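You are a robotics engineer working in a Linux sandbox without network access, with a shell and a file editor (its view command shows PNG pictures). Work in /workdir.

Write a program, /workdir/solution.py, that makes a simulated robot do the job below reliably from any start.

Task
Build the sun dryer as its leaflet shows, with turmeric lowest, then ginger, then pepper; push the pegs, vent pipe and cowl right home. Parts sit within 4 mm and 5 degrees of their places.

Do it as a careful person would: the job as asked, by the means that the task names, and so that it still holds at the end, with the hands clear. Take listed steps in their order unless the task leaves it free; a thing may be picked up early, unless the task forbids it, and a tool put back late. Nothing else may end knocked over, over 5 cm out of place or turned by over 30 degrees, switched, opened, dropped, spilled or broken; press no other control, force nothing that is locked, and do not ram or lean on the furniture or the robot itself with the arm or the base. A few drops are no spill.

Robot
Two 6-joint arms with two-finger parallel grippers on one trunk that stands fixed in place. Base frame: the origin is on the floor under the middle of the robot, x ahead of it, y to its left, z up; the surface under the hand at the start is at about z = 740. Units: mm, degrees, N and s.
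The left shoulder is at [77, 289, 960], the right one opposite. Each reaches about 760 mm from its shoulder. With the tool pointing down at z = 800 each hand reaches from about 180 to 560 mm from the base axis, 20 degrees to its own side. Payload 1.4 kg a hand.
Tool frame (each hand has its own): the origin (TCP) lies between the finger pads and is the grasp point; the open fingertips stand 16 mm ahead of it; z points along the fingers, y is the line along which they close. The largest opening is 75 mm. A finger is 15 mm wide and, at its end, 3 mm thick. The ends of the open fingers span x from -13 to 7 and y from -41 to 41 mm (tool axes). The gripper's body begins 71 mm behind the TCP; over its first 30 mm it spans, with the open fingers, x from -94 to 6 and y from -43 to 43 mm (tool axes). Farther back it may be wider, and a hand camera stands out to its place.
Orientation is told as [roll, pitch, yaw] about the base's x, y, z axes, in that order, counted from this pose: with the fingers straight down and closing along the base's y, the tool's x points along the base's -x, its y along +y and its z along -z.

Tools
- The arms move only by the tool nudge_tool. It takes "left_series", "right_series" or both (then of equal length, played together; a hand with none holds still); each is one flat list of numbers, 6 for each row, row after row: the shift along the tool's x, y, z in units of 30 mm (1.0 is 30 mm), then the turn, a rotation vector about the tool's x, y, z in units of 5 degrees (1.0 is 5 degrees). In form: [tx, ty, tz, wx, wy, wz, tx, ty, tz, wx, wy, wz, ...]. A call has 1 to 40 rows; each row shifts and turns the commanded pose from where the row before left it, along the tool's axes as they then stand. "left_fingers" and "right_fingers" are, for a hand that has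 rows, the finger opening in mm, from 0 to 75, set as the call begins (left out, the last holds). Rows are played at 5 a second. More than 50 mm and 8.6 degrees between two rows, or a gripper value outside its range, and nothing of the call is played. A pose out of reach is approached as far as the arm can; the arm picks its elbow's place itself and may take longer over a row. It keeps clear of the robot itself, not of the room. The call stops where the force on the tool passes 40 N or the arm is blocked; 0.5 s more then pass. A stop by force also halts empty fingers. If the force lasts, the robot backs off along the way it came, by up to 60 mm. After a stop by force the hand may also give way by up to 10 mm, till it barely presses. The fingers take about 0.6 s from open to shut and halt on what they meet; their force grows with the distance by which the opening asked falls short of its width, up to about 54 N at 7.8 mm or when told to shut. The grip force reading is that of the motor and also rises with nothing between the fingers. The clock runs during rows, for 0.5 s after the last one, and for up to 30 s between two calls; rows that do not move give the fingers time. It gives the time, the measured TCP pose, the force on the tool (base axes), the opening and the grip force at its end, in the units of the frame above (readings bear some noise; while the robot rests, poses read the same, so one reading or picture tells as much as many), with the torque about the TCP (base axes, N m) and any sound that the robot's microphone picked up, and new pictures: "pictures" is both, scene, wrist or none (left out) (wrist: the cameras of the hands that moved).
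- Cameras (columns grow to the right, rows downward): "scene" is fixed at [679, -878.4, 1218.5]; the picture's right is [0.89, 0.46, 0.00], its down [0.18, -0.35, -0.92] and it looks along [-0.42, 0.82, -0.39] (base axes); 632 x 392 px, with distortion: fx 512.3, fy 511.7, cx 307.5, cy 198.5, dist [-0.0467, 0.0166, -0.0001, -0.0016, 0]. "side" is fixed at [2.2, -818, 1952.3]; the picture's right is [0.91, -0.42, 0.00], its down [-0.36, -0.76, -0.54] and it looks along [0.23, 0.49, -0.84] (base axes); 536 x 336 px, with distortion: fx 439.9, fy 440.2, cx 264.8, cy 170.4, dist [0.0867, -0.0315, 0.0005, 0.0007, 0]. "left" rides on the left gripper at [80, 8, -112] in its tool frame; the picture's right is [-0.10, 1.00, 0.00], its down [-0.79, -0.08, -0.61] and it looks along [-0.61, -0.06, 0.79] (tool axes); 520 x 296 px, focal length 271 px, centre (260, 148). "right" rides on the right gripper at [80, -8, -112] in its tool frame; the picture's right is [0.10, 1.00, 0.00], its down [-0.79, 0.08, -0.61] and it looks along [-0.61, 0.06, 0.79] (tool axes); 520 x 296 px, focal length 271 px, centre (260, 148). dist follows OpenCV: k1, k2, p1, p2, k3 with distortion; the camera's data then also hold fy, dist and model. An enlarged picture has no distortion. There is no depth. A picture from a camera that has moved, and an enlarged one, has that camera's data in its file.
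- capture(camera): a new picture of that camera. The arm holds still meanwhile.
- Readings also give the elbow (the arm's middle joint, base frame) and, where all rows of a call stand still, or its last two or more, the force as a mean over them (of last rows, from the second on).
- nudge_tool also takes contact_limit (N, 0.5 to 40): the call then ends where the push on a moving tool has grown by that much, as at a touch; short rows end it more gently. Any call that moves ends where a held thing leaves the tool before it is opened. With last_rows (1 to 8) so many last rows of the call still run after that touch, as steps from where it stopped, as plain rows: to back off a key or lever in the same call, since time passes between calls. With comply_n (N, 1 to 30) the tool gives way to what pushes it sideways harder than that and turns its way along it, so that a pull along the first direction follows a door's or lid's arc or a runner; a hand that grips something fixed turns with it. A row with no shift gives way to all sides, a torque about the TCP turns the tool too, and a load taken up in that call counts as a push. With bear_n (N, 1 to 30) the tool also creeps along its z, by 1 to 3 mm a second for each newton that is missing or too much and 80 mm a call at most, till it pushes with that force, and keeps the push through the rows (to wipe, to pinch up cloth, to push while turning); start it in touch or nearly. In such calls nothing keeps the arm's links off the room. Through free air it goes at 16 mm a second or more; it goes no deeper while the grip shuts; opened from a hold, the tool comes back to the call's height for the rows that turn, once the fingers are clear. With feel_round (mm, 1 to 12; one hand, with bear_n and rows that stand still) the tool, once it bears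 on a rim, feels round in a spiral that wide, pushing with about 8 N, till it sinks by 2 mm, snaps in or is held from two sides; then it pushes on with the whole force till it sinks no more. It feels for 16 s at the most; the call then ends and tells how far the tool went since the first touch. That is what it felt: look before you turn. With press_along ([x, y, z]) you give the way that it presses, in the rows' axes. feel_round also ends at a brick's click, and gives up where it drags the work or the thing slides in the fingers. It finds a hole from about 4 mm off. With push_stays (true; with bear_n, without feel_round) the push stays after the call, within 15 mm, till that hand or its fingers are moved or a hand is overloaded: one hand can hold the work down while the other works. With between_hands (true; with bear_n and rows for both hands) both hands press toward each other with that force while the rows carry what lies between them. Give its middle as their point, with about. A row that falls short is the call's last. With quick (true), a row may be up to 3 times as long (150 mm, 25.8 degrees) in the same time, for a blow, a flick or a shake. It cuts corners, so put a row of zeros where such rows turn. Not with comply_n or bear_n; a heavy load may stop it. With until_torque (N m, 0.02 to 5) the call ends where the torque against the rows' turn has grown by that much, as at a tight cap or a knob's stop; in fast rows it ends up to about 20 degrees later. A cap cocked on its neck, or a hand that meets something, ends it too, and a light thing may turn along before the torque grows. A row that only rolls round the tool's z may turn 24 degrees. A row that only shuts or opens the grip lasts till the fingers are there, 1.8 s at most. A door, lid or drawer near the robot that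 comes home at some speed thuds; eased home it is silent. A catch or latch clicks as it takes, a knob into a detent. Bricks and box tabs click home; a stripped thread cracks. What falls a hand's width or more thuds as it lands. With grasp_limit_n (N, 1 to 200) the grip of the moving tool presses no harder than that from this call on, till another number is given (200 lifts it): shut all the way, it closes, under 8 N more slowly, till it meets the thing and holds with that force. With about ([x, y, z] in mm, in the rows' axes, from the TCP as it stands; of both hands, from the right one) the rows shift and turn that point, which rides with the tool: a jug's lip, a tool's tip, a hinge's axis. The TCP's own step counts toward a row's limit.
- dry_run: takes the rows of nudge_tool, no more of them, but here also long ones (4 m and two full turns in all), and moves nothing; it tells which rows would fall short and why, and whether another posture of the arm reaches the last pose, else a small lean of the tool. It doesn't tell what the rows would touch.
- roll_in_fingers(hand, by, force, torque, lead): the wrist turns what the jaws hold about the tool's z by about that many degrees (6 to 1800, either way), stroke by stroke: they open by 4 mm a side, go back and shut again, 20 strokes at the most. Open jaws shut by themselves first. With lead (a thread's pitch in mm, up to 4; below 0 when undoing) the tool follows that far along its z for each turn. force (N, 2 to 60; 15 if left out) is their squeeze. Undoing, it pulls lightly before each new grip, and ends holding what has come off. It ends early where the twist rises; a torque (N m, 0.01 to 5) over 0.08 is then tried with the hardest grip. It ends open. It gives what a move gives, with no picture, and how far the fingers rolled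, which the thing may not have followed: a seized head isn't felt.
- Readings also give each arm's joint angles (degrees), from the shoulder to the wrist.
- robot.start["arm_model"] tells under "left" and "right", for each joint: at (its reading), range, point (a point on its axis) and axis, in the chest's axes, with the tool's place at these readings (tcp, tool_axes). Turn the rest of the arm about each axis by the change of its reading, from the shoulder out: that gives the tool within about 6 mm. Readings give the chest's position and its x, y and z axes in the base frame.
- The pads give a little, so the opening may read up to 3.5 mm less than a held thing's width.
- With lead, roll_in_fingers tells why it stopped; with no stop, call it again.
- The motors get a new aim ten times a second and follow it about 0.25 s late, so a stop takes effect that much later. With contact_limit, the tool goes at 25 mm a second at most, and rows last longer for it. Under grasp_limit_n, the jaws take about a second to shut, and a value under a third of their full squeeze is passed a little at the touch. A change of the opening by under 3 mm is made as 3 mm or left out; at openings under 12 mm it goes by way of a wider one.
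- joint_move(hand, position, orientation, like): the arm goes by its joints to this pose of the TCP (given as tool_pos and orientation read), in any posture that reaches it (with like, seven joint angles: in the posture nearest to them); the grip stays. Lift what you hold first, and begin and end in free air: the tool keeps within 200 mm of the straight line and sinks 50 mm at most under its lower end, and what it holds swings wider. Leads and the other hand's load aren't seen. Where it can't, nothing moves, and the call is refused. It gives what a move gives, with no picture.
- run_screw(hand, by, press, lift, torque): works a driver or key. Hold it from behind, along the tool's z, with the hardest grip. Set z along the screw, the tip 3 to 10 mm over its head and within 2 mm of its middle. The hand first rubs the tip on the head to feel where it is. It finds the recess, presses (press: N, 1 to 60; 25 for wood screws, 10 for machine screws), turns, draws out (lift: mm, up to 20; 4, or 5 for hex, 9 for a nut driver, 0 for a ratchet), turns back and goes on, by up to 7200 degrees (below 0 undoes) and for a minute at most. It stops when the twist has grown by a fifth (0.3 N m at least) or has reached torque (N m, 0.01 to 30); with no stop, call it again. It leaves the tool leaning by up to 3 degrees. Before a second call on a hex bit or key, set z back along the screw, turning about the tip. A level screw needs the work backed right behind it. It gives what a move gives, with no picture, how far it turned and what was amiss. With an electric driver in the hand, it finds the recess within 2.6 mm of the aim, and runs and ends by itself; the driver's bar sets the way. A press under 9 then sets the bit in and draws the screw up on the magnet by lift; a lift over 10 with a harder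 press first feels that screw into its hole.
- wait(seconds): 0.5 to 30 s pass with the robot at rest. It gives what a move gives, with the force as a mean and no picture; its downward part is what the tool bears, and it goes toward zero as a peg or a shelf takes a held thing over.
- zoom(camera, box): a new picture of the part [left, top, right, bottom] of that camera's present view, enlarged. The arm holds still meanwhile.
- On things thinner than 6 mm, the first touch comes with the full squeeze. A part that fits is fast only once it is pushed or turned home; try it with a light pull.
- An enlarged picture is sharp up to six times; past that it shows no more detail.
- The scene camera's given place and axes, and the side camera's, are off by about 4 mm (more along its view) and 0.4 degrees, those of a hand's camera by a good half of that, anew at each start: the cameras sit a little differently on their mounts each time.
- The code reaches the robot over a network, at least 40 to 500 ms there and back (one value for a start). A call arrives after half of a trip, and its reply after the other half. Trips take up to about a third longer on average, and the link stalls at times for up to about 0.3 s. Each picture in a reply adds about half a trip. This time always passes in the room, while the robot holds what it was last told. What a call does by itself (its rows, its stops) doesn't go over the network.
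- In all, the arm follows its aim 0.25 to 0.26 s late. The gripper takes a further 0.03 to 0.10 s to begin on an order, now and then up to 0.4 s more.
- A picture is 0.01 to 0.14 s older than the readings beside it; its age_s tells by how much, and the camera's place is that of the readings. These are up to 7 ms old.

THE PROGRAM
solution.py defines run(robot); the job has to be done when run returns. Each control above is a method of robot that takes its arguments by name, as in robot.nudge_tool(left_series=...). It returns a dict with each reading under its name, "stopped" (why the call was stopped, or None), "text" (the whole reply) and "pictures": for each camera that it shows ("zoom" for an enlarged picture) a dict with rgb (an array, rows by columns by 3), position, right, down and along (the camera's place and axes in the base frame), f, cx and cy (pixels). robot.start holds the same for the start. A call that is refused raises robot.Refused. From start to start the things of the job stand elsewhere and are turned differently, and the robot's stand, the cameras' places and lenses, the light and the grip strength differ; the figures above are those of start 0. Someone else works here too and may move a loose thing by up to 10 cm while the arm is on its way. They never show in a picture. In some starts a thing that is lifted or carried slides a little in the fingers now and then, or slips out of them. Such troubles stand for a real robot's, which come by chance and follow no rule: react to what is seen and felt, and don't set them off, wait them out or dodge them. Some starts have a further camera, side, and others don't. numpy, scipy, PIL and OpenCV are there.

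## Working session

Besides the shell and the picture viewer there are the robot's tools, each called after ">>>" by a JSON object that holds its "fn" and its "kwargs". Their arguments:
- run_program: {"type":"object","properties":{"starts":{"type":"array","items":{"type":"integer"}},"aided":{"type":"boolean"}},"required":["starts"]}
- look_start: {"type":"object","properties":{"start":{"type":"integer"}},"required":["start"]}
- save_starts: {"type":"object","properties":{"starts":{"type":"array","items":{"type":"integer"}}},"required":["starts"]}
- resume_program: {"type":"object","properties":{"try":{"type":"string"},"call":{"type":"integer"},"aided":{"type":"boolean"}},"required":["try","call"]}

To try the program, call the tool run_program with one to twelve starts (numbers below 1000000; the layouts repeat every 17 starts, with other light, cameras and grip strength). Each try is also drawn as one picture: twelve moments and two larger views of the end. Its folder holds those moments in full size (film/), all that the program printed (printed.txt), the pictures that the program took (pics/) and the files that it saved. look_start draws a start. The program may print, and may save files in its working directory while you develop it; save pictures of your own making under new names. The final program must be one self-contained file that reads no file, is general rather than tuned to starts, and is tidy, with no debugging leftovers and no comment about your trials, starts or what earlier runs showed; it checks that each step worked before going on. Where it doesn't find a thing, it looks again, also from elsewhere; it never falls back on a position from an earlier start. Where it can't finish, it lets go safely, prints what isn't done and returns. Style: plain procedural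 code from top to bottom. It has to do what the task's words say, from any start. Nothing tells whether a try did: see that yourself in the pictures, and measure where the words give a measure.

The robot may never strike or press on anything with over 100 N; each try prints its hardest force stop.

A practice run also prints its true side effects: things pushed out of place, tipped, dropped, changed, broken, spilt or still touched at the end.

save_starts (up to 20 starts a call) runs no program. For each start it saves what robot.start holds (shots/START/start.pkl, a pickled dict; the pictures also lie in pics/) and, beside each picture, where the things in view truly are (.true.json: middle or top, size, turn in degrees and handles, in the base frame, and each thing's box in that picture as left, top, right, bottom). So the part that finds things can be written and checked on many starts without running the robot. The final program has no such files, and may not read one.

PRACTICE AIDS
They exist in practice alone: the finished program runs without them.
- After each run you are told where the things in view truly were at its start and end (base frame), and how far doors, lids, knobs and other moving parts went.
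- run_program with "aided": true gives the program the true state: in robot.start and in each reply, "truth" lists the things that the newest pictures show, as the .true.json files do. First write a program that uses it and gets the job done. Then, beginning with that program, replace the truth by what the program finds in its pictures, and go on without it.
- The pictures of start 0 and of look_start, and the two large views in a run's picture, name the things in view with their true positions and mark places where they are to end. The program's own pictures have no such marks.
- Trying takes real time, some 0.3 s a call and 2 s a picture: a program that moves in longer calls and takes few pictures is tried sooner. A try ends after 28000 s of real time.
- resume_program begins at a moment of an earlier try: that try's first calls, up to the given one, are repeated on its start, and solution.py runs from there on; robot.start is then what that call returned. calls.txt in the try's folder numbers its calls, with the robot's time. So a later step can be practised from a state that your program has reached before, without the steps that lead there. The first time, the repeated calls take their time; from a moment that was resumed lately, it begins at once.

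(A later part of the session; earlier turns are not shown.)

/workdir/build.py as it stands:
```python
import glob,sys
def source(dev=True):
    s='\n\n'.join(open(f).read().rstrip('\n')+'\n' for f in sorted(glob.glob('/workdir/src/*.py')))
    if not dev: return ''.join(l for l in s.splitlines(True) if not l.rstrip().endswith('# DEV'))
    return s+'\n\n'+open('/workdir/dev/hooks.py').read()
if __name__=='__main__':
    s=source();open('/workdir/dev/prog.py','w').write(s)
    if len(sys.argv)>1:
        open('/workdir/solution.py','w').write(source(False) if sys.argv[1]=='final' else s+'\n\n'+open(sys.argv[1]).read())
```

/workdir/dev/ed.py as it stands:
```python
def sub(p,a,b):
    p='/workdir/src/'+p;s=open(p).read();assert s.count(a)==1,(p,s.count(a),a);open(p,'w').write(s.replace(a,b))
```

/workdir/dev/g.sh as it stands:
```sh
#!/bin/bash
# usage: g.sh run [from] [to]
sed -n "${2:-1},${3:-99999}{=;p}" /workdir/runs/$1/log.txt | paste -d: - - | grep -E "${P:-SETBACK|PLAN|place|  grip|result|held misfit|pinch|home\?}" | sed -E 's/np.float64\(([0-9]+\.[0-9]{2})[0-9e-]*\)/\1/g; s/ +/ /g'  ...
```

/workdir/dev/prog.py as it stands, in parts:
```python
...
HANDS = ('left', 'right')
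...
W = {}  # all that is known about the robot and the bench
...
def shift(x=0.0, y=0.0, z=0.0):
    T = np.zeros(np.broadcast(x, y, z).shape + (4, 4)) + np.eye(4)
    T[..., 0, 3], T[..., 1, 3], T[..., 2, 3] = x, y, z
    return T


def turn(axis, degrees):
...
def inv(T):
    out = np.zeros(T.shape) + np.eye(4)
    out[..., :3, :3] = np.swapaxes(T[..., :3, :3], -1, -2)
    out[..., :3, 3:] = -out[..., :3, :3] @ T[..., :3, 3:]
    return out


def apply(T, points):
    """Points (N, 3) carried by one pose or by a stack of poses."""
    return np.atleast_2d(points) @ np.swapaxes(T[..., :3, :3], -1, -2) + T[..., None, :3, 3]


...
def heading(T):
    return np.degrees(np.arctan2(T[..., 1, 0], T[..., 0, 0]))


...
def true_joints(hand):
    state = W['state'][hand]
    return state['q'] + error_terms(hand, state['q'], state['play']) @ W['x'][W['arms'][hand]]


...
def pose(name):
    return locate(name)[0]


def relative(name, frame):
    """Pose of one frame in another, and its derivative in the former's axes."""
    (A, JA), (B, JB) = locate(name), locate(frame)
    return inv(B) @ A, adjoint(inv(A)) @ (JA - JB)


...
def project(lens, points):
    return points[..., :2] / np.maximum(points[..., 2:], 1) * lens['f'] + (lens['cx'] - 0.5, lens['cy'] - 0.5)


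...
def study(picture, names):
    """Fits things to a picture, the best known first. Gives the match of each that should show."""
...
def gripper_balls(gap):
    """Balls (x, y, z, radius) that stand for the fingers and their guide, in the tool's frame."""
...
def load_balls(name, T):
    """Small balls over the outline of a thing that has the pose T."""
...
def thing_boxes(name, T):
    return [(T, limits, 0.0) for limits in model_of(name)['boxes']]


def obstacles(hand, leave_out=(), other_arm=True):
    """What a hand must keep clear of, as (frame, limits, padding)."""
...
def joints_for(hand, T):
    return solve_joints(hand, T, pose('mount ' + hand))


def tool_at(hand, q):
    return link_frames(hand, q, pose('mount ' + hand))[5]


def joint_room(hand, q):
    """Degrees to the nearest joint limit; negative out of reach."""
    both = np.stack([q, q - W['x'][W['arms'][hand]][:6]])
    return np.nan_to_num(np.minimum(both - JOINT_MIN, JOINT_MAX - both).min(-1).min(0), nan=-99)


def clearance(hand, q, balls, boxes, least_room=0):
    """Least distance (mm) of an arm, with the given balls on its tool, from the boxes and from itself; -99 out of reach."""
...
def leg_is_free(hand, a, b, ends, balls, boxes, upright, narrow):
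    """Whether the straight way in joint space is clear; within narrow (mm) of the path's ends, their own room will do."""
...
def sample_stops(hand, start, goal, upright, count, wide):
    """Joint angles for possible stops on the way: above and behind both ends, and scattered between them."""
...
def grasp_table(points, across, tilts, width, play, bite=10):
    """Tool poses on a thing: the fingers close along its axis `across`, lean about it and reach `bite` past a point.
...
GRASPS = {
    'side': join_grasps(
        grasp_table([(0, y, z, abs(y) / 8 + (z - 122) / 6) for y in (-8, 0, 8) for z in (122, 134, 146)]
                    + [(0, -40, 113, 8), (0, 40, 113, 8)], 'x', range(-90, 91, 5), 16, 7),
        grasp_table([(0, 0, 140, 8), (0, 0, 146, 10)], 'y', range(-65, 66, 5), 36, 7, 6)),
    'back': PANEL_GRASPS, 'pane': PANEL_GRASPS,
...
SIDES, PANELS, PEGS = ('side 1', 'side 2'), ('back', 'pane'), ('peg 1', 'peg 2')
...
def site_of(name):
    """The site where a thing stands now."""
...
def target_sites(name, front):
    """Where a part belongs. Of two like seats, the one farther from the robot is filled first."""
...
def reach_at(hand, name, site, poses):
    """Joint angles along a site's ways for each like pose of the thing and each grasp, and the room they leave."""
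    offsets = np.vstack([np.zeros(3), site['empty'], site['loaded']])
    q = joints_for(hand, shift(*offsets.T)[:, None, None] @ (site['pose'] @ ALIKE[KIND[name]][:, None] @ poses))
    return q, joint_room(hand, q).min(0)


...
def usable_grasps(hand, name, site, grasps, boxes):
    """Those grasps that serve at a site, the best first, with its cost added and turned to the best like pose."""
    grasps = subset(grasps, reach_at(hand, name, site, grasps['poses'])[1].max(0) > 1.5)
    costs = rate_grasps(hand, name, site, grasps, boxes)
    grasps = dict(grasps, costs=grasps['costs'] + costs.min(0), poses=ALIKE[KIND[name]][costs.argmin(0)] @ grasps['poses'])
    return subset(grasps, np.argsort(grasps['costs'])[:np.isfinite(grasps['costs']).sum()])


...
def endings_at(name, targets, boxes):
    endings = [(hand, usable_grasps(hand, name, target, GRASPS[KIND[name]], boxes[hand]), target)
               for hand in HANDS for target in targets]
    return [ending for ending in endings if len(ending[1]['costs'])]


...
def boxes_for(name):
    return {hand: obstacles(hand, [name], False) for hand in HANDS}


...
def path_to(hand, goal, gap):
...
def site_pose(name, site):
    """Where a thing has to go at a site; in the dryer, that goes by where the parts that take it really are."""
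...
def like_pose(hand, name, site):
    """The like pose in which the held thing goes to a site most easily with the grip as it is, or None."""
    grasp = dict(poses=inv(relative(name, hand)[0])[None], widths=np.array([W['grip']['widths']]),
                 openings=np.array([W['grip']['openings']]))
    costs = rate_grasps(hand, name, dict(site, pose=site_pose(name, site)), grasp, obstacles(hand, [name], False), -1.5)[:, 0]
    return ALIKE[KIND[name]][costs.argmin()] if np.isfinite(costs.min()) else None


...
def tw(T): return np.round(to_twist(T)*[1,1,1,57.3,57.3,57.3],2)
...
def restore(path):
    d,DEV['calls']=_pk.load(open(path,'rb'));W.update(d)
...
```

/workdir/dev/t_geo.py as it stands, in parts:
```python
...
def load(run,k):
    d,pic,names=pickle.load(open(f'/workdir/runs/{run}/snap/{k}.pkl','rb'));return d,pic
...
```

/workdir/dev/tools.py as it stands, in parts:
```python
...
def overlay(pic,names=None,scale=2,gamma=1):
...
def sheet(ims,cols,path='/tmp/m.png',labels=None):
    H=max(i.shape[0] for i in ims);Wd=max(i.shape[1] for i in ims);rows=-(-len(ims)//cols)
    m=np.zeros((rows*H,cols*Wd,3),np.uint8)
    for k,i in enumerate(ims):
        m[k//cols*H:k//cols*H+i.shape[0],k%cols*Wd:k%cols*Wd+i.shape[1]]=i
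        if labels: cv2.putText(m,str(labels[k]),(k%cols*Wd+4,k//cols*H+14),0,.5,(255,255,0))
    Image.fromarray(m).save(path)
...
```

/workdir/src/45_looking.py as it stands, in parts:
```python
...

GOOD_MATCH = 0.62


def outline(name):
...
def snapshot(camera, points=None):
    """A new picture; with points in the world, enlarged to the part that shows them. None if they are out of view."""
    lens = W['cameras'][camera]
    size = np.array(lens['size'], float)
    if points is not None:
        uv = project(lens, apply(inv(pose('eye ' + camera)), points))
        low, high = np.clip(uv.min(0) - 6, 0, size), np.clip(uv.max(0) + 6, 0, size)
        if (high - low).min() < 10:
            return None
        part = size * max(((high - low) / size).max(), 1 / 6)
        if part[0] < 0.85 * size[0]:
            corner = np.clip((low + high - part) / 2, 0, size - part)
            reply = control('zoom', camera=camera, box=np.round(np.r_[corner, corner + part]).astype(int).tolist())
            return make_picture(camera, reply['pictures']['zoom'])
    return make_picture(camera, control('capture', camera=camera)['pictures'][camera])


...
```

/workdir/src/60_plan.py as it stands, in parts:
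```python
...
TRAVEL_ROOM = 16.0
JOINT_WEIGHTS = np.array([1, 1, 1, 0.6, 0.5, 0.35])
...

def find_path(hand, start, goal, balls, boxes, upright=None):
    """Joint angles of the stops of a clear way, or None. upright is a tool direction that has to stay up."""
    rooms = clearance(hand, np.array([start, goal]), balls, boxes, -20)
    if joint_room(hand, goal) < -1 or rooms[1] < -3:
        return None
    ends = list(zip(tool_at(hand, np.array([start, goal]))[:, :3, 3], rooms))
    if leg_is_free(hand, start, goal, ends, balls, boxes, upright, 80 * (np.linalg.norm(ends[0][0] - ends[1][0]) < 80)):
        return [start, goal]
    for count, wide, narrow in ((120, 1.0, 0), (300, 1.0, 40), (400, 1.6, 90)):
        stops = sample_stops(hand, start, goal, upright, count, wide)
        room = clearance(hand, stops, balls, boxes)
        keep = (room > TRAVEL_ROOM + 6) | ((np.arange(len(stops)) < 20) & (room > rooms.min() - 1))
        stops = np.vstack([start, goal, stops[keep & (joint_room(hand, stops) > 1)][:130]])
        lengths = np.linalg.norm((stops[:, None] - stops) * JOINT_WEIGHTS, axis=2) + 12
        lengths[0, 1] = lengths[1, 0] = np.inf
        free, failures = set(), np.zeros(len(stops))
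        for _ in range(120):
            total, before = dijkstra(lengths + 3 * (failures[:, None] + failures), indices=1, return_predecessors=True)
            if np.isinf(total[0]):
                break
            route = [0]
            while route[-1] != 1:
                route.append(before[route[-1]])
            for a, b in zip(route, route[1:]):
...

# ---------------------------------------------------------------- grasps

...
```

```bash
cd /workdir; ls runs/033_start31/snap | grep -E '^29'; grep -B8 -m2 'SETBACK' runs/033_start21/log.txt | grep snap; cat > dev/t_way.py <<'E'
from tools import *
import prog
def case(run,k,name):
    d,pic,names=pickle.load(open(f'/workdir/runs/{run}/snap/{k}.pkl','rb'));W.clear();W.update(d)
    hand=W['grip']['hand'];site=W['grip']['target'];site['like']=like_pose(hand,name,site)
    goal=lambda o:shift(*o)@site_pose(name,site)@site['like']@inv(relative(name,hand)[0])
    P=np.array([goal(site['loaded'][0]+(0,0,r)) for r in(25,12,0)]);q=joints_for(hand,P)
    balls=np.vstack([gripper_balls(6),load_balls(name,relative(name,hand)[0])]);B=obstacles(hand,[name])
    c=clearance(hand,q,balls,B);print(run,'start',true_joints(hand),pose(hand)[:3,3],clearance(hand,true_joints(hand)[None],balls,B),'goal',c,q[0],P[0][:3,3])
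    g=q[np.minimum(c,10).argmax()];up=relative(name,hand)[0][:3,2]
    Q=np.linspace(true_joints(hand),g,15);print(' line clear',clearance(hand,Q,balls,B).round(),'tilt',np.degrees(np.arccos(tool_at(hand,Q)[:,2,:3]@up)).round())
    for i in range(3):
        t=time.time();p=path_to(hand,g,6);print(' ',None if p is None else len(p),round(time.time()-t,1))
if __name__=='__main__':
    case('033_start31','294','ginger')
    for k in sys.argv[1:]: case('033_start21',k,'turmeric')
E
python3 dev/t_way.py $(grep -B8 -m2 'SETBACK' runs/033_start21/log.txt | grep snap | awk '{print $2}' | grep -v b)
```

```text
294.pkl
294b.pkl
297.pkl
297b.pkl
    snap 308
    snap 308b
    snap 377
    snap 377b
033_start31 start [ 11.24  27.22 112.31  41.87  89.61 -83.23] [403.24 275.42 808.44] [40.] goal [13.58 13.56 13.55] [ 57.99  20.19 104.43  55.69  89.01 -35.44] [249.19  47.86 875.17]
 line clear [40. 38. 31. 17. -2. -7. -3. -5. -3. -3.  0. -3. -1. -3. 14.] tilt [0. 0. 0. 0. 0. 0. 0. 0. 0. 0. 0. 0. 0. 0. 0.]
  None 2.4
  None 2.5
  None 2.5
033_start21 start [ -5.29  64.63  46.62  55.19 100.65  35.72] [570.66 355.3  807.69] [40.] goal [13.54 13.53 13.53] [ 61.8   36.41  89.04  40.36  79.21 -33.82] [241.56 -85.79 842.41]
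 line clear [ 40.  34.  25.  27.  -3.  -3.  -3.   9.  17. -11. -12.  -9.  -3.  -3.  14.] tilt [0. 1. 1. 2. 2. 3. 3. 3. 3. 3. 2. 2. 1. 1. 0.]
  None 3.3
  None 3.2
  None 3.3
033_start21 start [ -5.53  65.43  46.31  49.91 104.01  34.08] [590.13 370.17 804.73] [40.] goal [13.47 13.47 13.48] [ 62.1   35.93  90.74  33.61  75.96 -32.33] [ 239.24 -108.3   841.92]
 line clear [ 40.  34.  25.  25.  -3.  -3.  -3.   7.  17. -16. -13. -10.  -3.  -3.  13.] tilt [1. 2. 2. 3. 4. 4. 4. 4. 4. 4. 3. 3. 2. 1. 0.]
  None 3.6
  None 3.3
  None 3.5
```

```bash
cd /workdir; cat > dev/t_x.py <<'E'
from t_way import *
d,pic,names=pickle.load(open(f'/workdir/runs/033_start31/snap/294.pkl','rb'));W.clear();W.update(d);name='ginger'
hand=W['grip']['hand'];site=W['grip']['target'];site['like']=like_pose(hand,name,site)
G=shift(*(site['loaded'][0]+(0,0,25)))@site_pose(name,site)@site['like']@inv(relative(name,hand)[0])
balls=np.vstack([gripper_balls(6),load_balls(name,relative(name,hand)[0])]);B=obstacles(hand,[name])
for T in(G,pose(hand)):
    q=joints_for(hand,shift(z=np.arange(0,200,20.))@T);print(joint_room(hand,q).round(),clearance(hand,q,balls,B).round(),q[:,3].round())
print(W['unseen'],pose('base')[:3,3],pose('side 1')[:3,3])
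E
python3 dev/t_x.py
```

```text
[ 32.  28.  24.  19.  15.  10.   6.   1.  -4. -10.] [ 14.  14.  15.  30.  40.  40.  40.  40. -99. -99.] [56. 60. 64. 69. 73. 78. 82. 87. 92. 98.]
[35. 35. 35. 34. 29. 25. 21. 16. 12.  7.] [40. 40. 40. 40. 40. 40. 40. 40. 40. 40.] [42. 46. 50. 54. 59. 63. 67. 72. 76. 81.]
[(np.float64(379.0), np.float64(421.0), np.float64(582.0), np.float64(633.0), 0, 775.0, 0), (np.float64(466.0), np.float64(526.0), np.float64(606.0), np.float64(633.0), 0, 775.0, 0), (np.float64(649.0), np.float64(784.0), np.float64(297.0), np.float64(384.0), 0, 775.0, 0), (np.float64(748.0), np.float64(790.0), np.float64(-69.0), np.float64(-48.0), 0, 775.0, 0), (np.float64(382.0), np.float64(397.0), np.float64(606.0), np.float64(636.0), 0, 860.0, 0), (np.float64(469.0), np.float64(517.0), np.float64(609.0), np.float64(636.0), 0, 860.0, 0), (np.float64(664.0), np.float64(787.0), np.float64(306.0), np.float64(387.0), 0, 860.0, 0), (np.float64(760.0), np.float64(793.0), np.float64(-66.0), np.float64(-45.0), 0, 860.0, 0)] [424.15   1.01 739.91] [429.02  81.24 760.01]
```

```bash
cd /workdir; cat >> dev/t_x.py <<'E'
s,g=true_joints(hand),joints_for(hand,G);up=relative(name,hand)[0][:3,2];print(up)
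st=sample_stops(hand,s,g,up,120,1.);room=clearance(hand,st,balls,B);print(room[:20].round(),tool_at(hand,st[:14])[:,:3,3].round())
ends=list(zip(tool_at(hand,np.array([s,g]))[:,:3,3],clearance(hand,np.array([s,g]),balls,B,-20)))
for a,b in((g,st[9]),(g,st[7]),(g,st[1]),(s,st[12]),(st[12],st[9])):
    Q=np.linspace(a,b,12);print([leg_is_free(hand,a,b,ends,balls,B,up,n) for n in(0,40,90)],clearance(hand,Q,balls,B).round(),np.degrees(np.arccos(tool_at(hand,Q)[:,2,:3]@up)).round())
E
python3 dev/t_x.py | tail -21
```

```text
[(np.float64(379.0), np.float64(421.0), np.float64(582.0), np.float64(633.0), 0, 775.0, 0), (np.float64(466.0), np.float64(526.0), np.float64(606.0), np.float64(633.0), 0, 775.0, 0), (np.float64(649.0), np.float64(784.0), np.float64(297.0), np.float64(384.0), 0, 775.0, 0), (np.float64(748.0), np.float64(790.0), np.float64(-69.0), np.float64(-48.0), 0, 775.0, 0), (np.float64(382.0), np.float64(397.0), np.float64(606.0), np.float64(636.0), 0, 860.0, 0), (np.float64(469.0), np.float64(517.0), np.float64(609.0), np.float64(636.0), 0, 860.0, 0), (np.float64(664.0), np.float64(787.0), np.float64(306.0), np.float64(387.0), 0, 860.0, 0), (np.float64(760.0), np.float64(793.0), np.float64(-66.0), np.float64(-45.0), 0, 860.0, 0)] [424.15   1.01 739.91] [429.02  81.24 760.01]
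[ 0.  0. -1.]
[ 40.  14.  40.  14.  40.  21.  40.  40.  40.  40.  40.  40.  40. -99.  40.  14.  40.  15.  40.  38.] [[ 403.  275.  823.]
 [ 249.   48.  890.]
 [ 403.  275.  838.]
 [ 249.   48.  905.]
 [ 403.  275.  858.]
 [ 249.   48.  925.]
 [ 403.  275.  883.]
 [ 249.   48.  950.]
 [ 403.  275.  908.]
 [ 249.   48.  975.]
 [ 403.  275.  938.]
 [ 249.   48. 1005.]
 [ 403.  275.  968.]
 [ 249.   48. 1035.]]
[np.False_, np.False_, np.False_] [14. 12. 12. 11. 11. 16. 23. 31. 40. 40. 40. 40.] [0. 0. 0. 0. 0. 0. 0. 0. 0. 0. 0. 0.]
[np.False_, np.False_, np.False_] [14. 13. 12. 12. 12. 12. 14. 18. 24. 30. 36. 40.] [0. 0. 0. 0. 0. 0. 0. 0. 0. 0. 0. 0.]
[np.False_, np.True_, np.True_] [14. 14. 14. 14. 14. 14. 14. 14. 14. 14. 14. 14.] [0. 0. 0. 0. 0. 0. 0. 0. 0. 0. 0. 0.]
[np.True_, np.True_, np.True_] [40. 40. 40. 40. 40. 40. 40. 40. 40. 40. 40. 40.] [0. 0. 0. 0. 0. 0. 0. 0. 0. 0. 0. 0.]
[np.True_, np.True_, np.True_] [40. 40. 37. 26. 26. 27. 27. 28. 31. 40. 40. 40.] [0. 0. 0. 0. 0. 0. 0. 0. 0. 0. 0. 0.]
```

```bash
cd /workdir; python3 - <<'E'
import sys;sys.path.insert(0,'dev')
from ed import sub
sub('60_plan.py',"""        keep = (room > TRAVEL_ROOM + 6) | ((np.arange(len(stops)) < 20) & (room > rooms.min() - 1))
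        stops = np.vstack([start, goal, stops[keep & (joint_room(hand, stops) > 1)][:130]])
        lengths = np.linalg.norm((stops[:, None] - stops) * JOINT_WEIGHTS, axis=2) + 12
""","""        keep = (room > TRAVEL_ROOM + 6) | ((np.arange(len(stops)) < 20) & (room > rooms.min() - 1))
        keep = np.flatnonzero(keep & (joint_room(hand, stops) > 1))[:130]
        stops, tight = np.vstack([start, goal, stops[keep]]), np.r_[rooms, room[keep]] < TRAVEL_ROOM + 3
        lengths = np.linalg.norm((stops[:, None] - stops) * JOINT_WEIGHTS, axis=2) * (1 + 4 * (tight[:, None] | tight)) + 12
""")
sub('60_plan.py',"((120, 1.0, 0), (300, 1.0, 40), (400, 1.6, 90))","((120, 1.0, 20), (300, 1.0, 60), (400, 1.6, 120))")
E
python3 build.py;python3 dev/t_way.py 308 377 | grep -v -E 'line|start' | tr '\n' ' '; cat dev/t_plan.py | head -50
```

```text
  4 2.4   4 2.3   None 2.3   None 3.2   4 2.5   4 0.8   4 2.9   4 3.1   4 2.9 from tools import *
for s in map(int,sys.argv[1:]):
    d,L=pickle.load(open(f'/tmp/found{s}.pkl','rb'));W.clear();W.update(d);W['pushed']=set();t=time.time();out=[]
    R=[(turn('z',g),rehearse(turn('z',g))) for g in(0,180)];front,steps=min(R,key=lambda r:sum(x['cost'] for x in r[1].values()));out.append(f'F{heading(front):.0f}')
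    for n in PUSH_FITS:
        if not is_handy(n,steps[n]):
            P=relays(n,site_of(n),boxes_for(n),steps[n]['endings'],steps[n]['boxes'])
            if P: p=cheapest(P);put(n,None,p['target']['pose'],spread(.3,.1));out.append(f"stage {n} {p['costs']:.0f}")
            else: out.append(f'stage {n} ---')
    for n in STEPS:
        o=n[:3]+':'
        for k in range(3):
            try: p=choose_plan(n,front)
            except Setback: o+='---';T=target_sites(n,front)[0];break
            T=p['target'];o+=f"{p['hand'][0].upper()}{p['costs']:.0f}"+('w' if p['widths']==36 else '')
            if any(np.allclose(T['pose'],x['pose']) for x in target_sites(n,front)): break
            o+='>'
            if T['frame']=='base': W['seated'][n]=T['home']
            put(n,None,T['pose'],spread(.3,.1))
        out.append(o)
        if 'home' not in T: T=target_sites(n,front)[0]
        W['seated'][n]=T['home'];put(n,'base',T['home'],spread(.3,.1))
    print(s,' '.join(out),f'{time.time()-t:.0f}s',flush=True)
```

```bash
cd /workdir; python3 - <<'E'
import re
p='src/60_plan.py';s=open(p).read()
a=s.index('def find_path');b=s.index('# ---------------------------------------------------------------- grasps')
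s=s[:a]+'''def way_out(hand, q, room, balls, boxes):
    """Joint angles of the stops on a short, straight way from a tight spot into the open, if there is one."""
    T, distances = tool_at(hand, q), np.arange(6, 170, 6.0)
    directions = np.vstack([(0, 0, 1), -T[:3, 2], turn('z', np.arange(0, 360, 45.0))[:, :3, :3] @ (0.9, 0, 0.43)])
    stops = joints_for(hand, shift(*(distances[:, None, None] * directions).T) @ T)
    rooms = clearance(hand, stops.reshape(-1, 6), balls, boxes).reshape(len(directions), -1)
    works = (np.minimum.accumulate(rooms, 1) > room - 1) & (rooms > TRAVEL_ROOM + 6)
    costs = np.where(works, np.outer([1, 1.2] + [2] * 8, distances), np.inf)
    direction, count = np.unravel_index(costs.argmin(), costs.shape)
    return [q] + list(stops[direction, count::-6][::-1]) * works.any()


def search_way(hand, start, goal, balls, boxes, upright):
    """Joint angles of the stops of a clear way through sampled poses, or None."""
    rooms = clearance(hand, np.array([start, goal]), balls, boxes, -20)
    ends = list(zip(tool_at(hand, np.array([start, goal]))[:, :3, 3], rooms))
    for count, wide, narrow in ((120, 1.0, 0), (300, 1.0, 40), (400, 1.6, 90)):
        stops = sample_stops(hand, start, goal, upright, count, wide)
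        room = clearance(hand, stops, balls, boxes)
        keep = (room > TRAVEL_ROOM + 6) | ((np.arange(len(stops)) < 20) & (room > rooms.min() - 1))
        stops = np.vstack([start, goal, stops[keep & (joint_room(hand, stops) > 1)][:130]])
        lengths = np.linalg.norm((stops[:, None] - stops) * JOINT_WEIGHTS, axis=2) + 12
        free, failures = set(), np.zeros(len(stops))
        for _ in range(120):
            total, before = dijkstra(lengths + 3 * (failures[:, None] + failures), indices=1, return_predecessors=True)
            if np.isinf(total[0]):
                break
            route = [0]
            while route[-1] != 1:
                route.append(before[route[-1]])
            for a, b in zip(route, route[1:]):
                if (a, b) not in free and not leg_is_free(hand, stops[a], stops[b], ends, balls, boxes, upright, narrow):
                    lengths[a, b] = lengths[b, a] = np.inf
                    failures[[a, b]] += 1
                    break
                free.add((a, b))
            else:
                return list(stops[route])
    return None


def find_path(hand, start, goal, balls, boxes, upright=None):
    """Joint angles of the stops of a clear way, or None. upright is a tool direction that has to stay up."""
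    rooms = clearance(hand, np.array([start, goal]), balls, boxes, -20)
    if joint_room(hand, goal) < -1 or rooms[1] < -3:
        return None
    ends = list(zip(tool_at(hand, np.array([start, goal]))[:, :3, 3], rooms))
    if leg_is_free(hand, start, goal, ends, balls, boxes, upright, 80 * (np.linalg.norm(ends[0][0] - ends[1][0]) < 80)):
        return [start, goal]
    first, last = [way_out(hand, q, room, balls, boxes) if room < TRAVEL_ROOM + 3 else [q] for q, room in zip((start, goal), rooms)]
    middle = search_way(hand, first[-1], last[-1], balls, boxes, upright)
    if middle is None:
        return None
    stops, path = first[1:] + middle[1:-1] + last[::-1], [start]
    while stops:
        skip = next((k for k in range(len(stops) - 1, 0, -1) if leg_is_free(hand, path[-1], stops[k], ends, balls, boxes, upright, 0)), 0)
        path, stops = path + [stops[skip]], stops[skip + 1:]
    return path


'''+s[b:]
open(p,'w').write(s)
E
python3 build.py;python3 dev/t_way.py 308 377 | grep -v -E 'line|start' | tr '\n' ' '
```

```text
Traceback (most recent call last):
  File "/workdir/dev/t_way.py", line 15, in <module>
    case('033_start31','294','ginger')
    ~~~~^^^^^^^^^^^^^^^^^^^^^^^^^^^^^^
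  File "/workdir/dev/t_way.py", line 13, in case
    t=time.time();p=path_to(hand,g,6);print(' ',None if p is None else len(p),round(time.time()-t,1))
                    ~~~~~~~^^^^^^^^^^
  File "/workdir/dev/prog.py", line 1603, in path_to
    return find_path(hand, true_joints(hand), goal, balls, obstacles(hand, [name]), upright)
  File "/workdir/dev/prog.py", line 1208, in find_path
    first, last = [way_out(hand, q, room, balls, boxes) if room < TRAVEL_ROOM + 3 else [q] for q, room in zip((start, goal), rooms)]
                   ~~~~~~~^^^^^^^^^^^^^^^^^^^^^^^^^^^^^
  File "/workdir/dev/prog.py", line 1168, in way_out
    return [q] + list(stops[direction, count::-6][::-1]) * works.any()
                 ~~~~~~~~~~~~~~~~~~~~~~~~~~~~~~~~~~~~~~~~^~~~~~~~~~~~~
TypeError: can't multiply sequence by non-int of type 'numpy.bool'
```

```bash
cd /workdir; grep -v -E '^      fit|snap|miss' runs/033_start27/log.txt | grep -B12 -m1 'SETBACK' | cut -c1-260;  P='PLAN|SETBACK|front' C=200 dev/g.sh 033_start27 | head -5; for s in 19 20; do echo == $s; grep -B22 -m1 SETBACK runs/033_start$s/log.txt | grep -v -E 'fit (left|right) f2[0-9][0-9] ' | cut -c1-160; done
```

```text
  [306] 480s zoom camera=left box=[0, 9, 365, 217]
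  place ginger [0.87] (np.float64(0.10046097287030253), np.float64(0.15355390945460906))
  [307] 482s nudge_tool left n4 18.9mm pos[500.1, 294.5, 763.6] F[-2.0, 0.8, 1.6] gap14.9 g0.0 contact_limit=14
  [308] 483s nudge_tool left n1 5.3mm pos[500.0, 291.0, 763.2] F[0.6, 0.7, -0.2] gap14.9 g0.0 
  before grip [-0.    0.46 -0.95  0.06 -0.07  0.55]
  [309] 484s nudge_tool left n3 0.0mm pos[500.9, 291.1, 763.4] F[1.37, 0.2, -0.24] gap6.1 g57.0 left_fingers=0.0
  [310] 486s nudge_tool left n3 16.2mm pos[500.7, 290.7, 778.3] F[2.7, -0.2, -1.5] gap5.9 g57.3 
  [311] 488s nudge_tool left n5 29.0mm pos[501.0, 290.9, 806.4] F[-0.5, -0.2, -3.0] gap5.9 g57.1 
  [312] 488s zoom camera=left box=[0, 22, 376, 236]
  [313] 488s zoom camera=scene box=[223, 227, 328, 293]
  grip ginger [0.75 0.84] slid [-1.16 -0.02 -0.68 -0.02 -0.18  0.25]
  [314] 491s nudge_tool left n20 116.9mm pos[486.3, 288.1, 821.0] F[-1.9, 0.3, -0.1] gap0.0 g43.9  STOPPED stopped in row 6 (left hand): the held thing left the tool; the commanded pose is now the measured one || stopped in row 6 (left hand): the held thing le
SETBACK ginger the arm was stopped on its way
200:front 180.00 {'side 1': 64, 'side 2': 16, 'back': 9, 'turmeric': 13, 'ginger': 14, 'pepper': 18, 'pane': 23, 'roof': 14, 'peg 1': 70, 'peg 2': 70, 'pipe': 11, 'cowl': 6}
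201:PLAN peg 1 left 28.00 None [ -10. -0. 14.5 -180.01 0. 0. ]
302:PLAN peg 2 right 29.72 None [ -10. -0. 14.5 -180.01 0. 0. ]
396:PLAN side 1 right 16.82 None [ -0. -3. 127.2 -110.41 110.41 29.58]
509:PLAN side 1 left 6.79 base [ -0. -4.24 126.24 -100.85 100.85 41.77]
== 19
PLAN pane right 25.73 base [ 12.8   -0.   127.     0.   120.01  -0.  ]
== checkpoint pane call 326 cpu 33 wall 416
  [327] 418s nudge_tool left n31 542.8mm pos[297.9, 466.6, 1122.0] F[0.4, -0.6, -2.7] gap15.0 g0.1 
  [328] 422s nudge_tool right n19 292.6mm pos[445.6, -382.6, 921.0] F[-0.9, -0.4, 1.4] gap14.2 g0.2 right_fingers=14.0
  [329] 422s capture camera=right
    snap 329
  [330] 422s zoom camera=right box=[207, 0, 370, 93]
    snap 330
      fit right f863 pane m0.63 n170 w4.4 d1.0mm 0.4deg
      fit right f863 pane m0.63 n170 w73.4 d1.2mm 0.4deg
  place pane [0.63] (np.float64(0.35939164007276797), np.float64(0.3490799101487626))
    truth pane in base [-410.23  -54.52   73.17] est [-410.27  -59.54   73.14] yaw -7.00 est -7.10 tilt 0 [752.0, 876.0] [156.0, 6.0, 124.0]
  [331] 424s nudge_tool right n5 57.7mm pos[501.2, -386.8, 906.2] F[-3.2, 0.4, -0.1] gap14.2 g0.0 
  miss 1.91
  [332] 425s nudge_tool right n1 4.1mm pos[498.8, -389.4, 906.5] F[2.6, -0.8, -0.9] gap14.2 g0.1 
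  miss 0.67
  [333] 425s zoom camera=right box=[247, 0, 438, 109]
    snap 333
      fit right f736 pane m0.59 n147 w6.9 d1.1mm 0.3deg
      fit right f736 pane m0.59 n147 w108.2 d1.1mm 0.3deg
  place pane [0.59] (np.float64(1.42109592327948e-14), np.float64(0.0))
SETBACK pane the pane was not where it had been seen
== 20
  [473] 752s nudge_tool right n11 173.6mm pos[430.3, -227.8, 932.0] F[2.7, 1.6, 0.2] gap52.0 g0.0 right_fingers=52.0
  [474] 756s nudge_tool right n16 257.8mm pos[314.3, -430.7, 840.5] F[1.8, 0.3, -0.8] gap52.0 g0.1 right_fingers=52.0
  [475] 756s capture camera=right
    snap 475
  [476] 756s zoom camera=right box=[136, 0, 520, 219]
    snap 476
      fit right f366 roof m0.94 n335 w0.9 d0.1mm 0.1deg
  place roof [0.94] (np.float64(0.09670567929842461), np.float64(0.06900958154389757))
    truth roof in base [-127.18 -306.48   14.7 ] est [-133.79 -310.37   14.8 ] yaw -95.00 est 84.40 tilt 0 [740.0, 768.0] [230.0, 160.0, 28.0]
  [477] 759s nudge_tool right n5 46.5mm pos[320.1, -447.9, 798.7] F[-0.6, 0.1, 2.5] gap52.0 g0.0 
  miss 1.97
  [478] 760s nudge_tool right n1 4.0mm pos[316.5, -446.6, 797.5] F[-1.5, 1.3, -0.8] gap52.0 g0.0 
  miss 2.02
  [479] 761s nudge_tool right n1 3.9mm pos[319.0, -446.1, 797.9] F[-2.6, 1.5, 0.6] gap52.0 g0.1 
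  miss 0.13
  [480] 761s capture camera=right
    snap 480
  place roof [0.34] (np.float64(1.7763623424017236e-15), np.float64(0.0))
SETBACK roof the roof was not where it had been seen
```

```bash
cd /workdir; sed -i 's/    return \[q\] + list(stops\[direction, count::-6\]\[::-1\]) \* works.any()/    return [q, *stops[direction, count::-6][::-1]] if works.any() else [q]/' src/60_plan.py; python3 build.py;python3 dev/t_way.py 308 377 | grep -v -E 'line|start' | tr '\n' ' '; grep -A70 -m1 SETBACK runs/033_start20/log.txt | grep -E 'still' | head; grep -E 'still roof|candidate roof' runs/033_start20/log.txt | head -4;  cat > dev/t_x.py <<'E'
from tools import *
ims=[];lab=[]
for run,k,n in (('19','330','pane'),('19','333','pane'),('20','476','roof'),('20','480','roof')):
    d,pic,names=pickle.load(open(f'/workdir/runs/033_start{run}/snap/{k}.pkl','rb'));W.clear();W.update(d)
    if n=='pane': study(pic,[n])
    ims.append(overlay(pic,[n],1.4,.7));lab.append(run+'/'+k)
sheet(ims,2,labels=lab)
E
python3 dev/t_x.py
```

```text
  None 2.5   None 2.5   None 2.6   5 1.0   5 1.0   None 3.3   None 3.6   5 0.9   5 1.0    still base 4 0.87
   still holder 4 0.89
   still roof 4 0.32
   still side 1 4 0.79
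   candidate roof [ 316. -444.] 84.00 0.87
   still roof 4 0.32
   candidate roof [ 364. -462.] 90.00 0.87
   still roof 4 0.81
```

View /tmp/m.png

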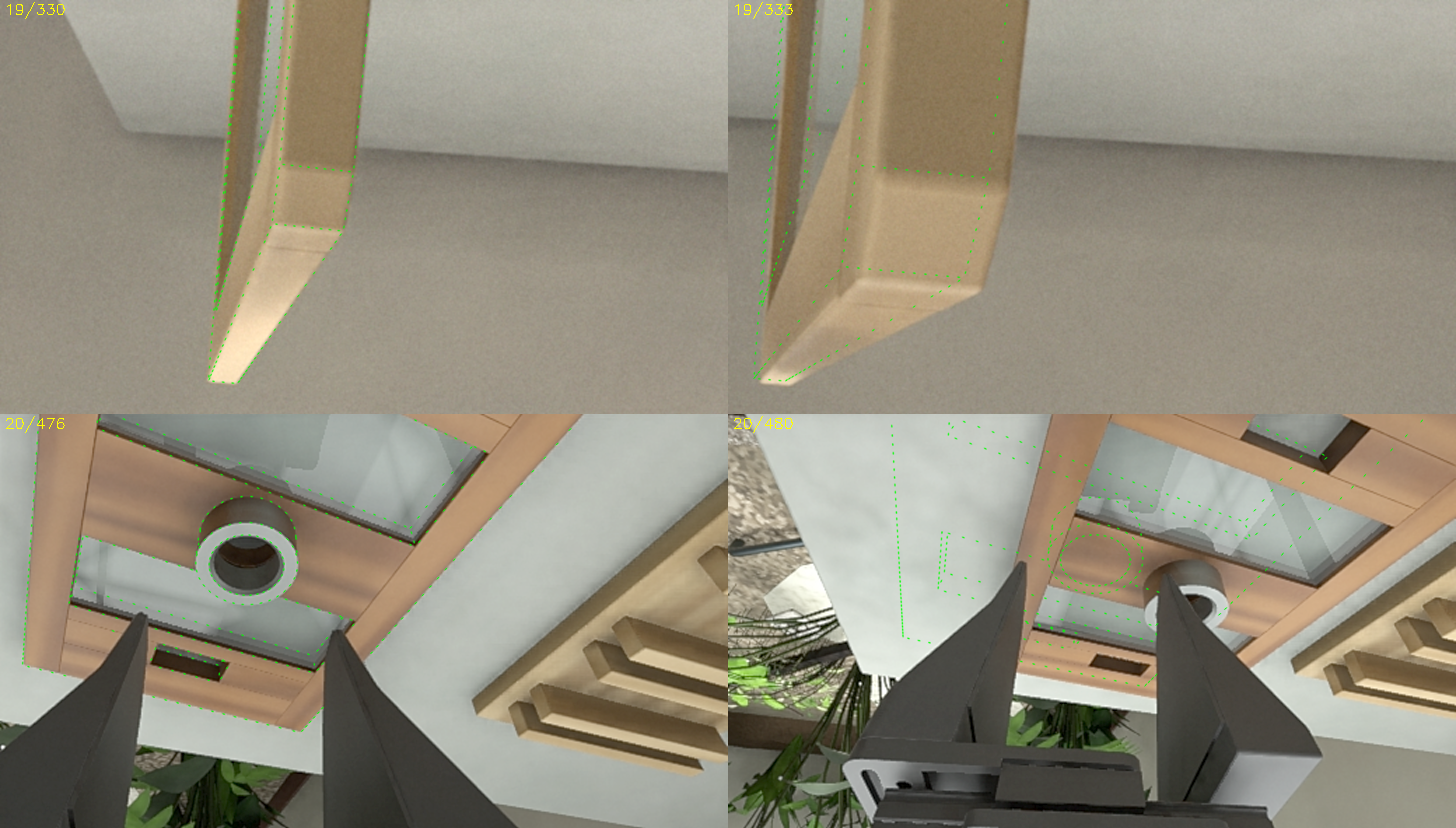

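```bash
cd /workdir; python3 - <<'E'
import sys;sys.path.insert(0,'dev')
from ed import sub
sub('45_looking.py',"""        uv = project(lens, apply(inv(pose('eye ' + camera)), points))
""","""        points = apply(inv(pose('eye ' + camera)), points)
        uv = project(lens, points)
""")
sub('45_looking.py',"""        part = size * max(((high - low) / size).max(), 1 / 6)
""","""        part = size * max(((high - low) / size).max(), 1 / 6, lens['f'] / max(points[:, 2].min(), 1) / FINEST)
""")
sub('45_looking.py',"GOOD_MATCH = 0.62\n","GOOD_MATCH = 0.62\nFINEST = 5.0  # pixels per mm; larger pictures show details that the models lack\n")
E
python3 build.py; cat > dev/t_x.py <<'E'
from t_way import *
d,pic,names=pickle.load(open(f'/workdir/runs/033_start31/snap/294.pkl','rb'));W.clear();W.update(d);name='ginger'
hand=W['grip']['hand'];site=W['grip']['target'];site['like']=like_pose(hand,name,site)
G=shift(*(site['loaded'][0]+(0,0,25)))@site_pose(name,site)@site['like']@inv(relative(name,hand)[0])
balls=np.vstack([gripper_balls(6),load_balls(name,relative(name,hand)[0])]);B=obstacles(hand,[name])
s,g=true_joints(hand),joints_for(hand,G);up=relative(name,hand)[0][:3,2]
o=way_out(hand,g,13.5,balls,B);print(tool_at(hand,np.array(o))[:,:3,3],clearance(hand,np.array(o),balls,B))
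g=o[-1]
st=sample_stops(hand,s,g,up,120,1.);room=clearance(hand,st,balls,B);print(room[:20].round(),(room>22).sum())
ends=list(zip(tool_at(hand,np.array([s,g]))[:,:3,3],clearance(hand,np.array([s,g]),balls,B,-20)))
for a,b in((g,st[5]),(g,st[7]),(g,st[1]),(s,st[12]),(st[12],st[5]),(st[12],g)):
    Q=np.linspace(a,b,12);print([bool(leg_is_free(hand,a,b,ends,balls,B,up,n)) for n in(0,40,90)],clearance(hand,Q,balls,B).round())
E
python3 dev/t_x.py
```

```text
[[249.19  47.86 875.17]
 [238.39  47.86 880.33]] [13.58 24.03]
[ 40.  24.  40.  24.  40.  33.  40.  40.  40.  40.  40.  40.  40. -99.  40.  24.  40.  27.  40.  40.] 84
[True, True, True] [24. 24. 24. 23. 23. 23. 23. 24. 25. 27. 30. 33.]
[True, True, True] [24. 23. 23. 23. 23. 23. 26. 30. 35. 40. 40. 40.]
[True, True, True] [24. 24. 24. 24. 24. 24. 24. 24. 24. 24. 24. 24.]
[True, True, True] [40. 40. 40. 40. 40. 40. 40. 40. 40. 40. 40. 40.]
[False, False, False] [40. 40. 31. 13. 10.  6.  3. -1. 15. 27. 24. 33.]
[False, False, False] [40. 40. 26.  0.  2. -1. -3. -3. -3. -1.  2. 24.]
```

```bash
cd /workdir; python3 - <<'E'
import sys;sys.path.insert(0,'dev')
from ed import sub
sub('60_plan.py',"""        lengths = np.linalg.norm((stops[:, None] - stops) * JOINT_WEIGHTS, axis=2) + 12
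""","""        lengths = np.linalg.norm((stops[:, None] - stops) * JOINT_WEIGHTS, axis=2) ** 2 / 25 + 8
""")
sub('60_plan.py',"""dijkstra(lengths + 3 * (failures[:, None] + failures), indices""","""dijkstra(lengths + 4 * (failures[:, None] + failures), indices""")
sub('60_plan.py',"""                free.add((a, b))
""","""                free.add((a, b))
                lengths[a, b] = lengths[b, a] = min(lengths[a, b], 8)
""")
sub('60_plan.py',"""    rooms = clearance(hand, np.array([start, goal]), balls, boxes, -20)
    ends = list(zip(tool_at(hand, np.array([start, goal]))[:, :3, 3], rooms))
    for count""","""    rooms = clearance(hand, np.array([start, goal]), balls, boxes, -20)
    ends = list(zip(tool_at(hand, np.array([start, goal]))[:, :3, 3], rooms))
    if leg_is_free(hand, start, goal, ends, balls, boxes, upright, 0):
        return [start, goal]
    for count""")
E
python3 build.py;sed -i 's/range(3)/range(6)/' dev/t_way.py; python3 dev/t_way.py 308 377 | grep -v -E 'line|start' | tr '\n' ' '
```

```text
  6 0.2   6 0.1   6 0.4   6 0.2   5 0.6   5 0.1   6 0.2   6 0.3   6 0.4   5 0.4   6 0.2   5 0.3   6 0.2   5 0.3   5 0.2   6 0.3   6 0.2   6 0.2 
```

```bash
cd /workdir; P='PLAN peg|pinch ' dev/g.sh 033_start27; cat > dev/t_x.py <<'E'
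from tools import *
restore(glob.glob('/workdir/runs/033_start27/ck_*_end.pkl')[0]);name='peg 2';front=W['front']
print(pose('base')[:3,3],heading(pose('base')),pose(name)[:3,3],heading(pose(name)),{k:tw(v) for k,v in W['seated'].items() if 'peg' in k})
print(np.round(W['unseen']))
src,B=site_of(name),boxes_for(name);E=endings_at(name,target_sites(name,front),B);print([(h,len(g['costs']),g['costs'][0],t['pose'][:3,3]) for h,g,t in E])
for h in HANDS:
    g=usable_grasps(h,name,src,GRASPS['peg'],B[h]);print(h,len(g['costs']),g['costs'][:3])
    for t in target_sites(name,front):
        q,room=reach_at(h,name,t,GRASPS['peg']['poses']);print('  ',t['pose'][:3,3],room.max().round(1),(room>1.5).sum())
E
python3 dev/t_x.py
```

```text
201:PLAN peg 1 left 28.00 None [ -10. -0. 14.5 -180.01 0. 0. ]
302:PLAN peg 2 right 29.72 None [ -10. -0. 14.5 -180.01 0. 0. ]
1843:PLAN peg 1 right 14.10 base [-12.98 0. 14.11 0. 165.01 0. ]
1976: pinch right 9.10 5.87 1074 [ -2.99 -12.32 18.9 -121.43 -120.53 -25.88]
2012:== checkpoint pinch peg 1 call 544 cpu 46 wall 743
[457.49  -5.39 739.89] 23.33538346270363 [ 425.06 -233.91  746.96] 77.75416202949287 {'peg 1': array([-88.,   0., 164.,   0.,   0.,  -0.])}
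[[ 277.  337.  597.  633.    0.  775.    0.]
 [ 376.  421.  588.  633.    0.  775.    0.]
 [ 463.  523.  609.  633.    0.  775.    0.]
 [ 682.  793.  216.  294.    0.  775.    0.]
 [ 685.  793. -150.  -63.    0.  775.    0.]
 [ 466.  514.  612.  636.    0.  860.    0.]
 [ 697.  796.  228.  297.    0.  860.    0.]
 [ 706.  796. -147.  -84.    0.  860.    0.]]
[]
left 0 []
   [544.81  32.81 904.29] 31.8 226
   [550.32  35.18 904.32] 32.2 224
   [554.91  37.16 904.34] 32.5 222
right 126 [5.71 6.15 6.22]
   [544.81  32.81 904.29] 54.4 183
   [550.32  35.18 904.32] 54.4 183
   [554.91  37.16 904.34] 54.4 183
```

```bash
cd /workdir; cat >> dev/t_x.py <<'E'
t=target_sites(name,front)[1]
for o in W['things']:
    n=len(usable_grasps('right',name,t,GRASPS['peg'],obstacles('right',[name,o],False))['costs'])
    if n: print('without',o,n,tw(relative(o,'base')[0]),tw(pose(o)))
print(W['things'],W['done'])
E
python3 dev/t_x.py | tail -3;  grep -E 'candidate (pipe|cowl|leaf)|still (leaf|pipe|cowl|roof)' runs/033_start27/log.txt | head -20
```

```text
   [554.91  37.16 904.34] 54.4 183
without roof 2 [  1.19   0.99 145.58   0.03  -0.08 179.82] [ 457.46   -3.86  885.47    0.34   -0.1  -156.87]
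['base', 'holder', 'side 1', 'side 2', 'back', 'pane', 'roof', 'turmeric', 'pepper', 'leaflet', 'pipe', 'cowl', 'peg 1', 'peg 2', 'ginger'] ['side 1', 'side 2', 'back', 'turmeric', 'ginger', 'pepper', 'pane', 'roof', 'peg 1']
   candidate leaflet [634.  78.] 0.00 0.81
   candidate pipe [572.99 155.92] -75.00 0.88
   candidate pipe [559.01 208.08] 105.00 0.69
   candidate cowl [552. 300.] 0.00 0.75
   still roof 4 0.84
   still leaflet 4 0.82
   still pipe 4 0.90
   still cowl 4 0.75
   still roof 4 0.81
   still leaflet 4 0.87
   still pipe 4 0.90
   still cowl 4 0.74
   still roof 4 0.81
   still leaflet 4 0.87
   still pipe 4 0.90
   still cowl 4 0.74
   still roof 4 0.81
   still leaflet 4 0.87
   still pipe 4 0.91
   still cowl 4 0.77
```

```bash
cd /workdir; cat > dev/t_x.py <<'E'
from tools import *
restore(glob.glob('/workdir/runs/033_start27/ck_*_end.pkl')[0]);name='peg 2';front=W['front']
t=target_sites(name,front)[1];G=GRASPS['peg'];hand='right'
print(t['loaded'],tw(pose('base')),[tw(relative(s,'base')[0]) for s in SIDES])
q,room=reach_at(hand,name,t,G['poses']);ok=room>1.5
for o in W['things']:
    if o==name: continue
    c=np.array([clearance(hand,q[k][ok],gripper_balls(26 if k<3 else 14),thing_boxes(o,pose(o))) for k in range(len(q))])
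    print(o,(c.min(0)>.8).sum(),np.sort(c.min(0))[::-1][:3],end='; ')
c=np.array([clearance(hand,q[k][ok],gripper_balls(26),thing_boxes(name,t['pose'])) for k in range(3)]);print('own',(c.min(0)>.8).sum())
c=np.array([clearance(hand,q[k][ok],gripper_balls(26),obstacles(hand,W['things'],False)) for k in range(6)]);print('room',(c.min(0)>.8).sum())
E
python3 dev/t_x.py
```

```text
[[20.12  8.73 16.09]
 [17.44  7.53  0.58]
 [ 6.42  2.77  0.53]] [457.49  -5.39 739.89  -0.12  -0.27  23.34] [array([  80.97,    0.39,   20.55,   -0.4 ,    0.19, -179.76]), array([-79.67,   0.84,  20.74,   0.08,   0.02,   0.  ])]
base 183 [40. 40. 40.]; holder 183 [40. 40. 40.]; side 1 2 [2.49 1.14 0.11]; side 2 69 [32.86 32.48 31.62]; back 81 [40. 40. 40.]; pane 129 [40. 40. 40.]; roof 0 [-1.76 -2.29 -3.22]; turmeric 183 [40. 40. 40.]; pepper 38 [40.   40.   39.74]; leaflet 183 [40. 40. 40.]; pipe 183 [40. 40. 40.]; cowl 183 [40. 40. 40.]; peg 1 111 [40. 40. 40.]; ginger 183 [40. 40. 40.]; own 24
room 183
```

```bash
cd /workdir; cat > dev/t_x.py <<'E'
from tools import *
restore(glob.glob('/workdir/runs/033_start27/ck_*_end.pkl')[0]);name='peg 2';front=W['front']
t=target_sites(name,front)[2];print([pose('mount '+h)[:3,3] for h in HANDS])
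for hand in HANDS:
  B=obstacles(hand,[name],False)
  for tilt in range(-5,31,5):
    G=grasp_table([(-13,0,1.5,0)],'y',[tilt],14,6,4.5)
    q,room=reach_at(hand,name,t,G['poses']);R=joint_room(hand,q)[:,0];f=R.min(0).argmax()
    print(hand,tilt,f,R[:,f].round(),np.array([clearance(hand,q[k,0,f][None],gripper_balls(26 if k<3 else 14),B,-30)[0] for k in range(6)]).round(1))
E
python3 dev/t_x.py
```

```text
[array([ 44.26, 301.9 , 958.29]), array([  53.84, -299.99,  957.35])]
left -5 0 [-99. -99. -99. -99. -99. -99.] [-99. -99. -99. -99. -99. -99.]
left 0 0 [-99. -99. -99. -99. -99. -99.] [-99. -99. -99. -99. -99. -99.]
left 5 0 [-99. -99. -99. -99. -99. -99.] [-99. -99. -99. -99. -99. -99.]
left 10 0 [-99. -99. -99. -99. -99. -99.] [-99. -99. -99. -99. -99. -99.]
left 15 0 [-99. -99. -99. -99. -99. -99.] [-99. -99. -99. -99. -99. -99.]
left 20 0 [-99. -99. -99. -99. -99. -99.] [-99. -99. -99. -99. -99. -99.]
left 25 0 [ -6.  -6. -99. -99.  -8.  -7.] [ -3.6   9.6 -99.  -99.    1.6  -3.8]
left 30 0 [-6. -6. -6. -8. -8. -7.] [-5.1  7.  29.2 11.4 -2.5 -7. ]
right -5 0 [-99. -99. -99. -99. -99. -99.] [-99. -99. -99. -99. -99. -99.]
right 0 0 [-99. -99. -99. -99. -99. -99.] [-99. -99. -99. -99. -99. -99.]
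right 5 0 [-99. -99. -99. -99. -99. -99.] [-99. -99. -99. -99. -99. -99.]
right 10 0 [-99. -99. -99. -99. -99. -99.] [-99. -99. -99. -99. -99. -99.]
right 15 0 [-99. -99. -99. -99. -99. -99.] [-99. -99. -99. -99. -99. -99.]
right 20 0 [-51. -52. -52. -99. -52. -52.] [-99. -99. -99. -99. -99. -99.]
right 25 0 [-52. -52. -52. -52. -52. -52.] [-99. -99. -99. -99. -99. -99.]
right 30 0 [-52. -52. -52. -52. -52. -52.] [-99. -99. -99. -99. -99. -99.]
```

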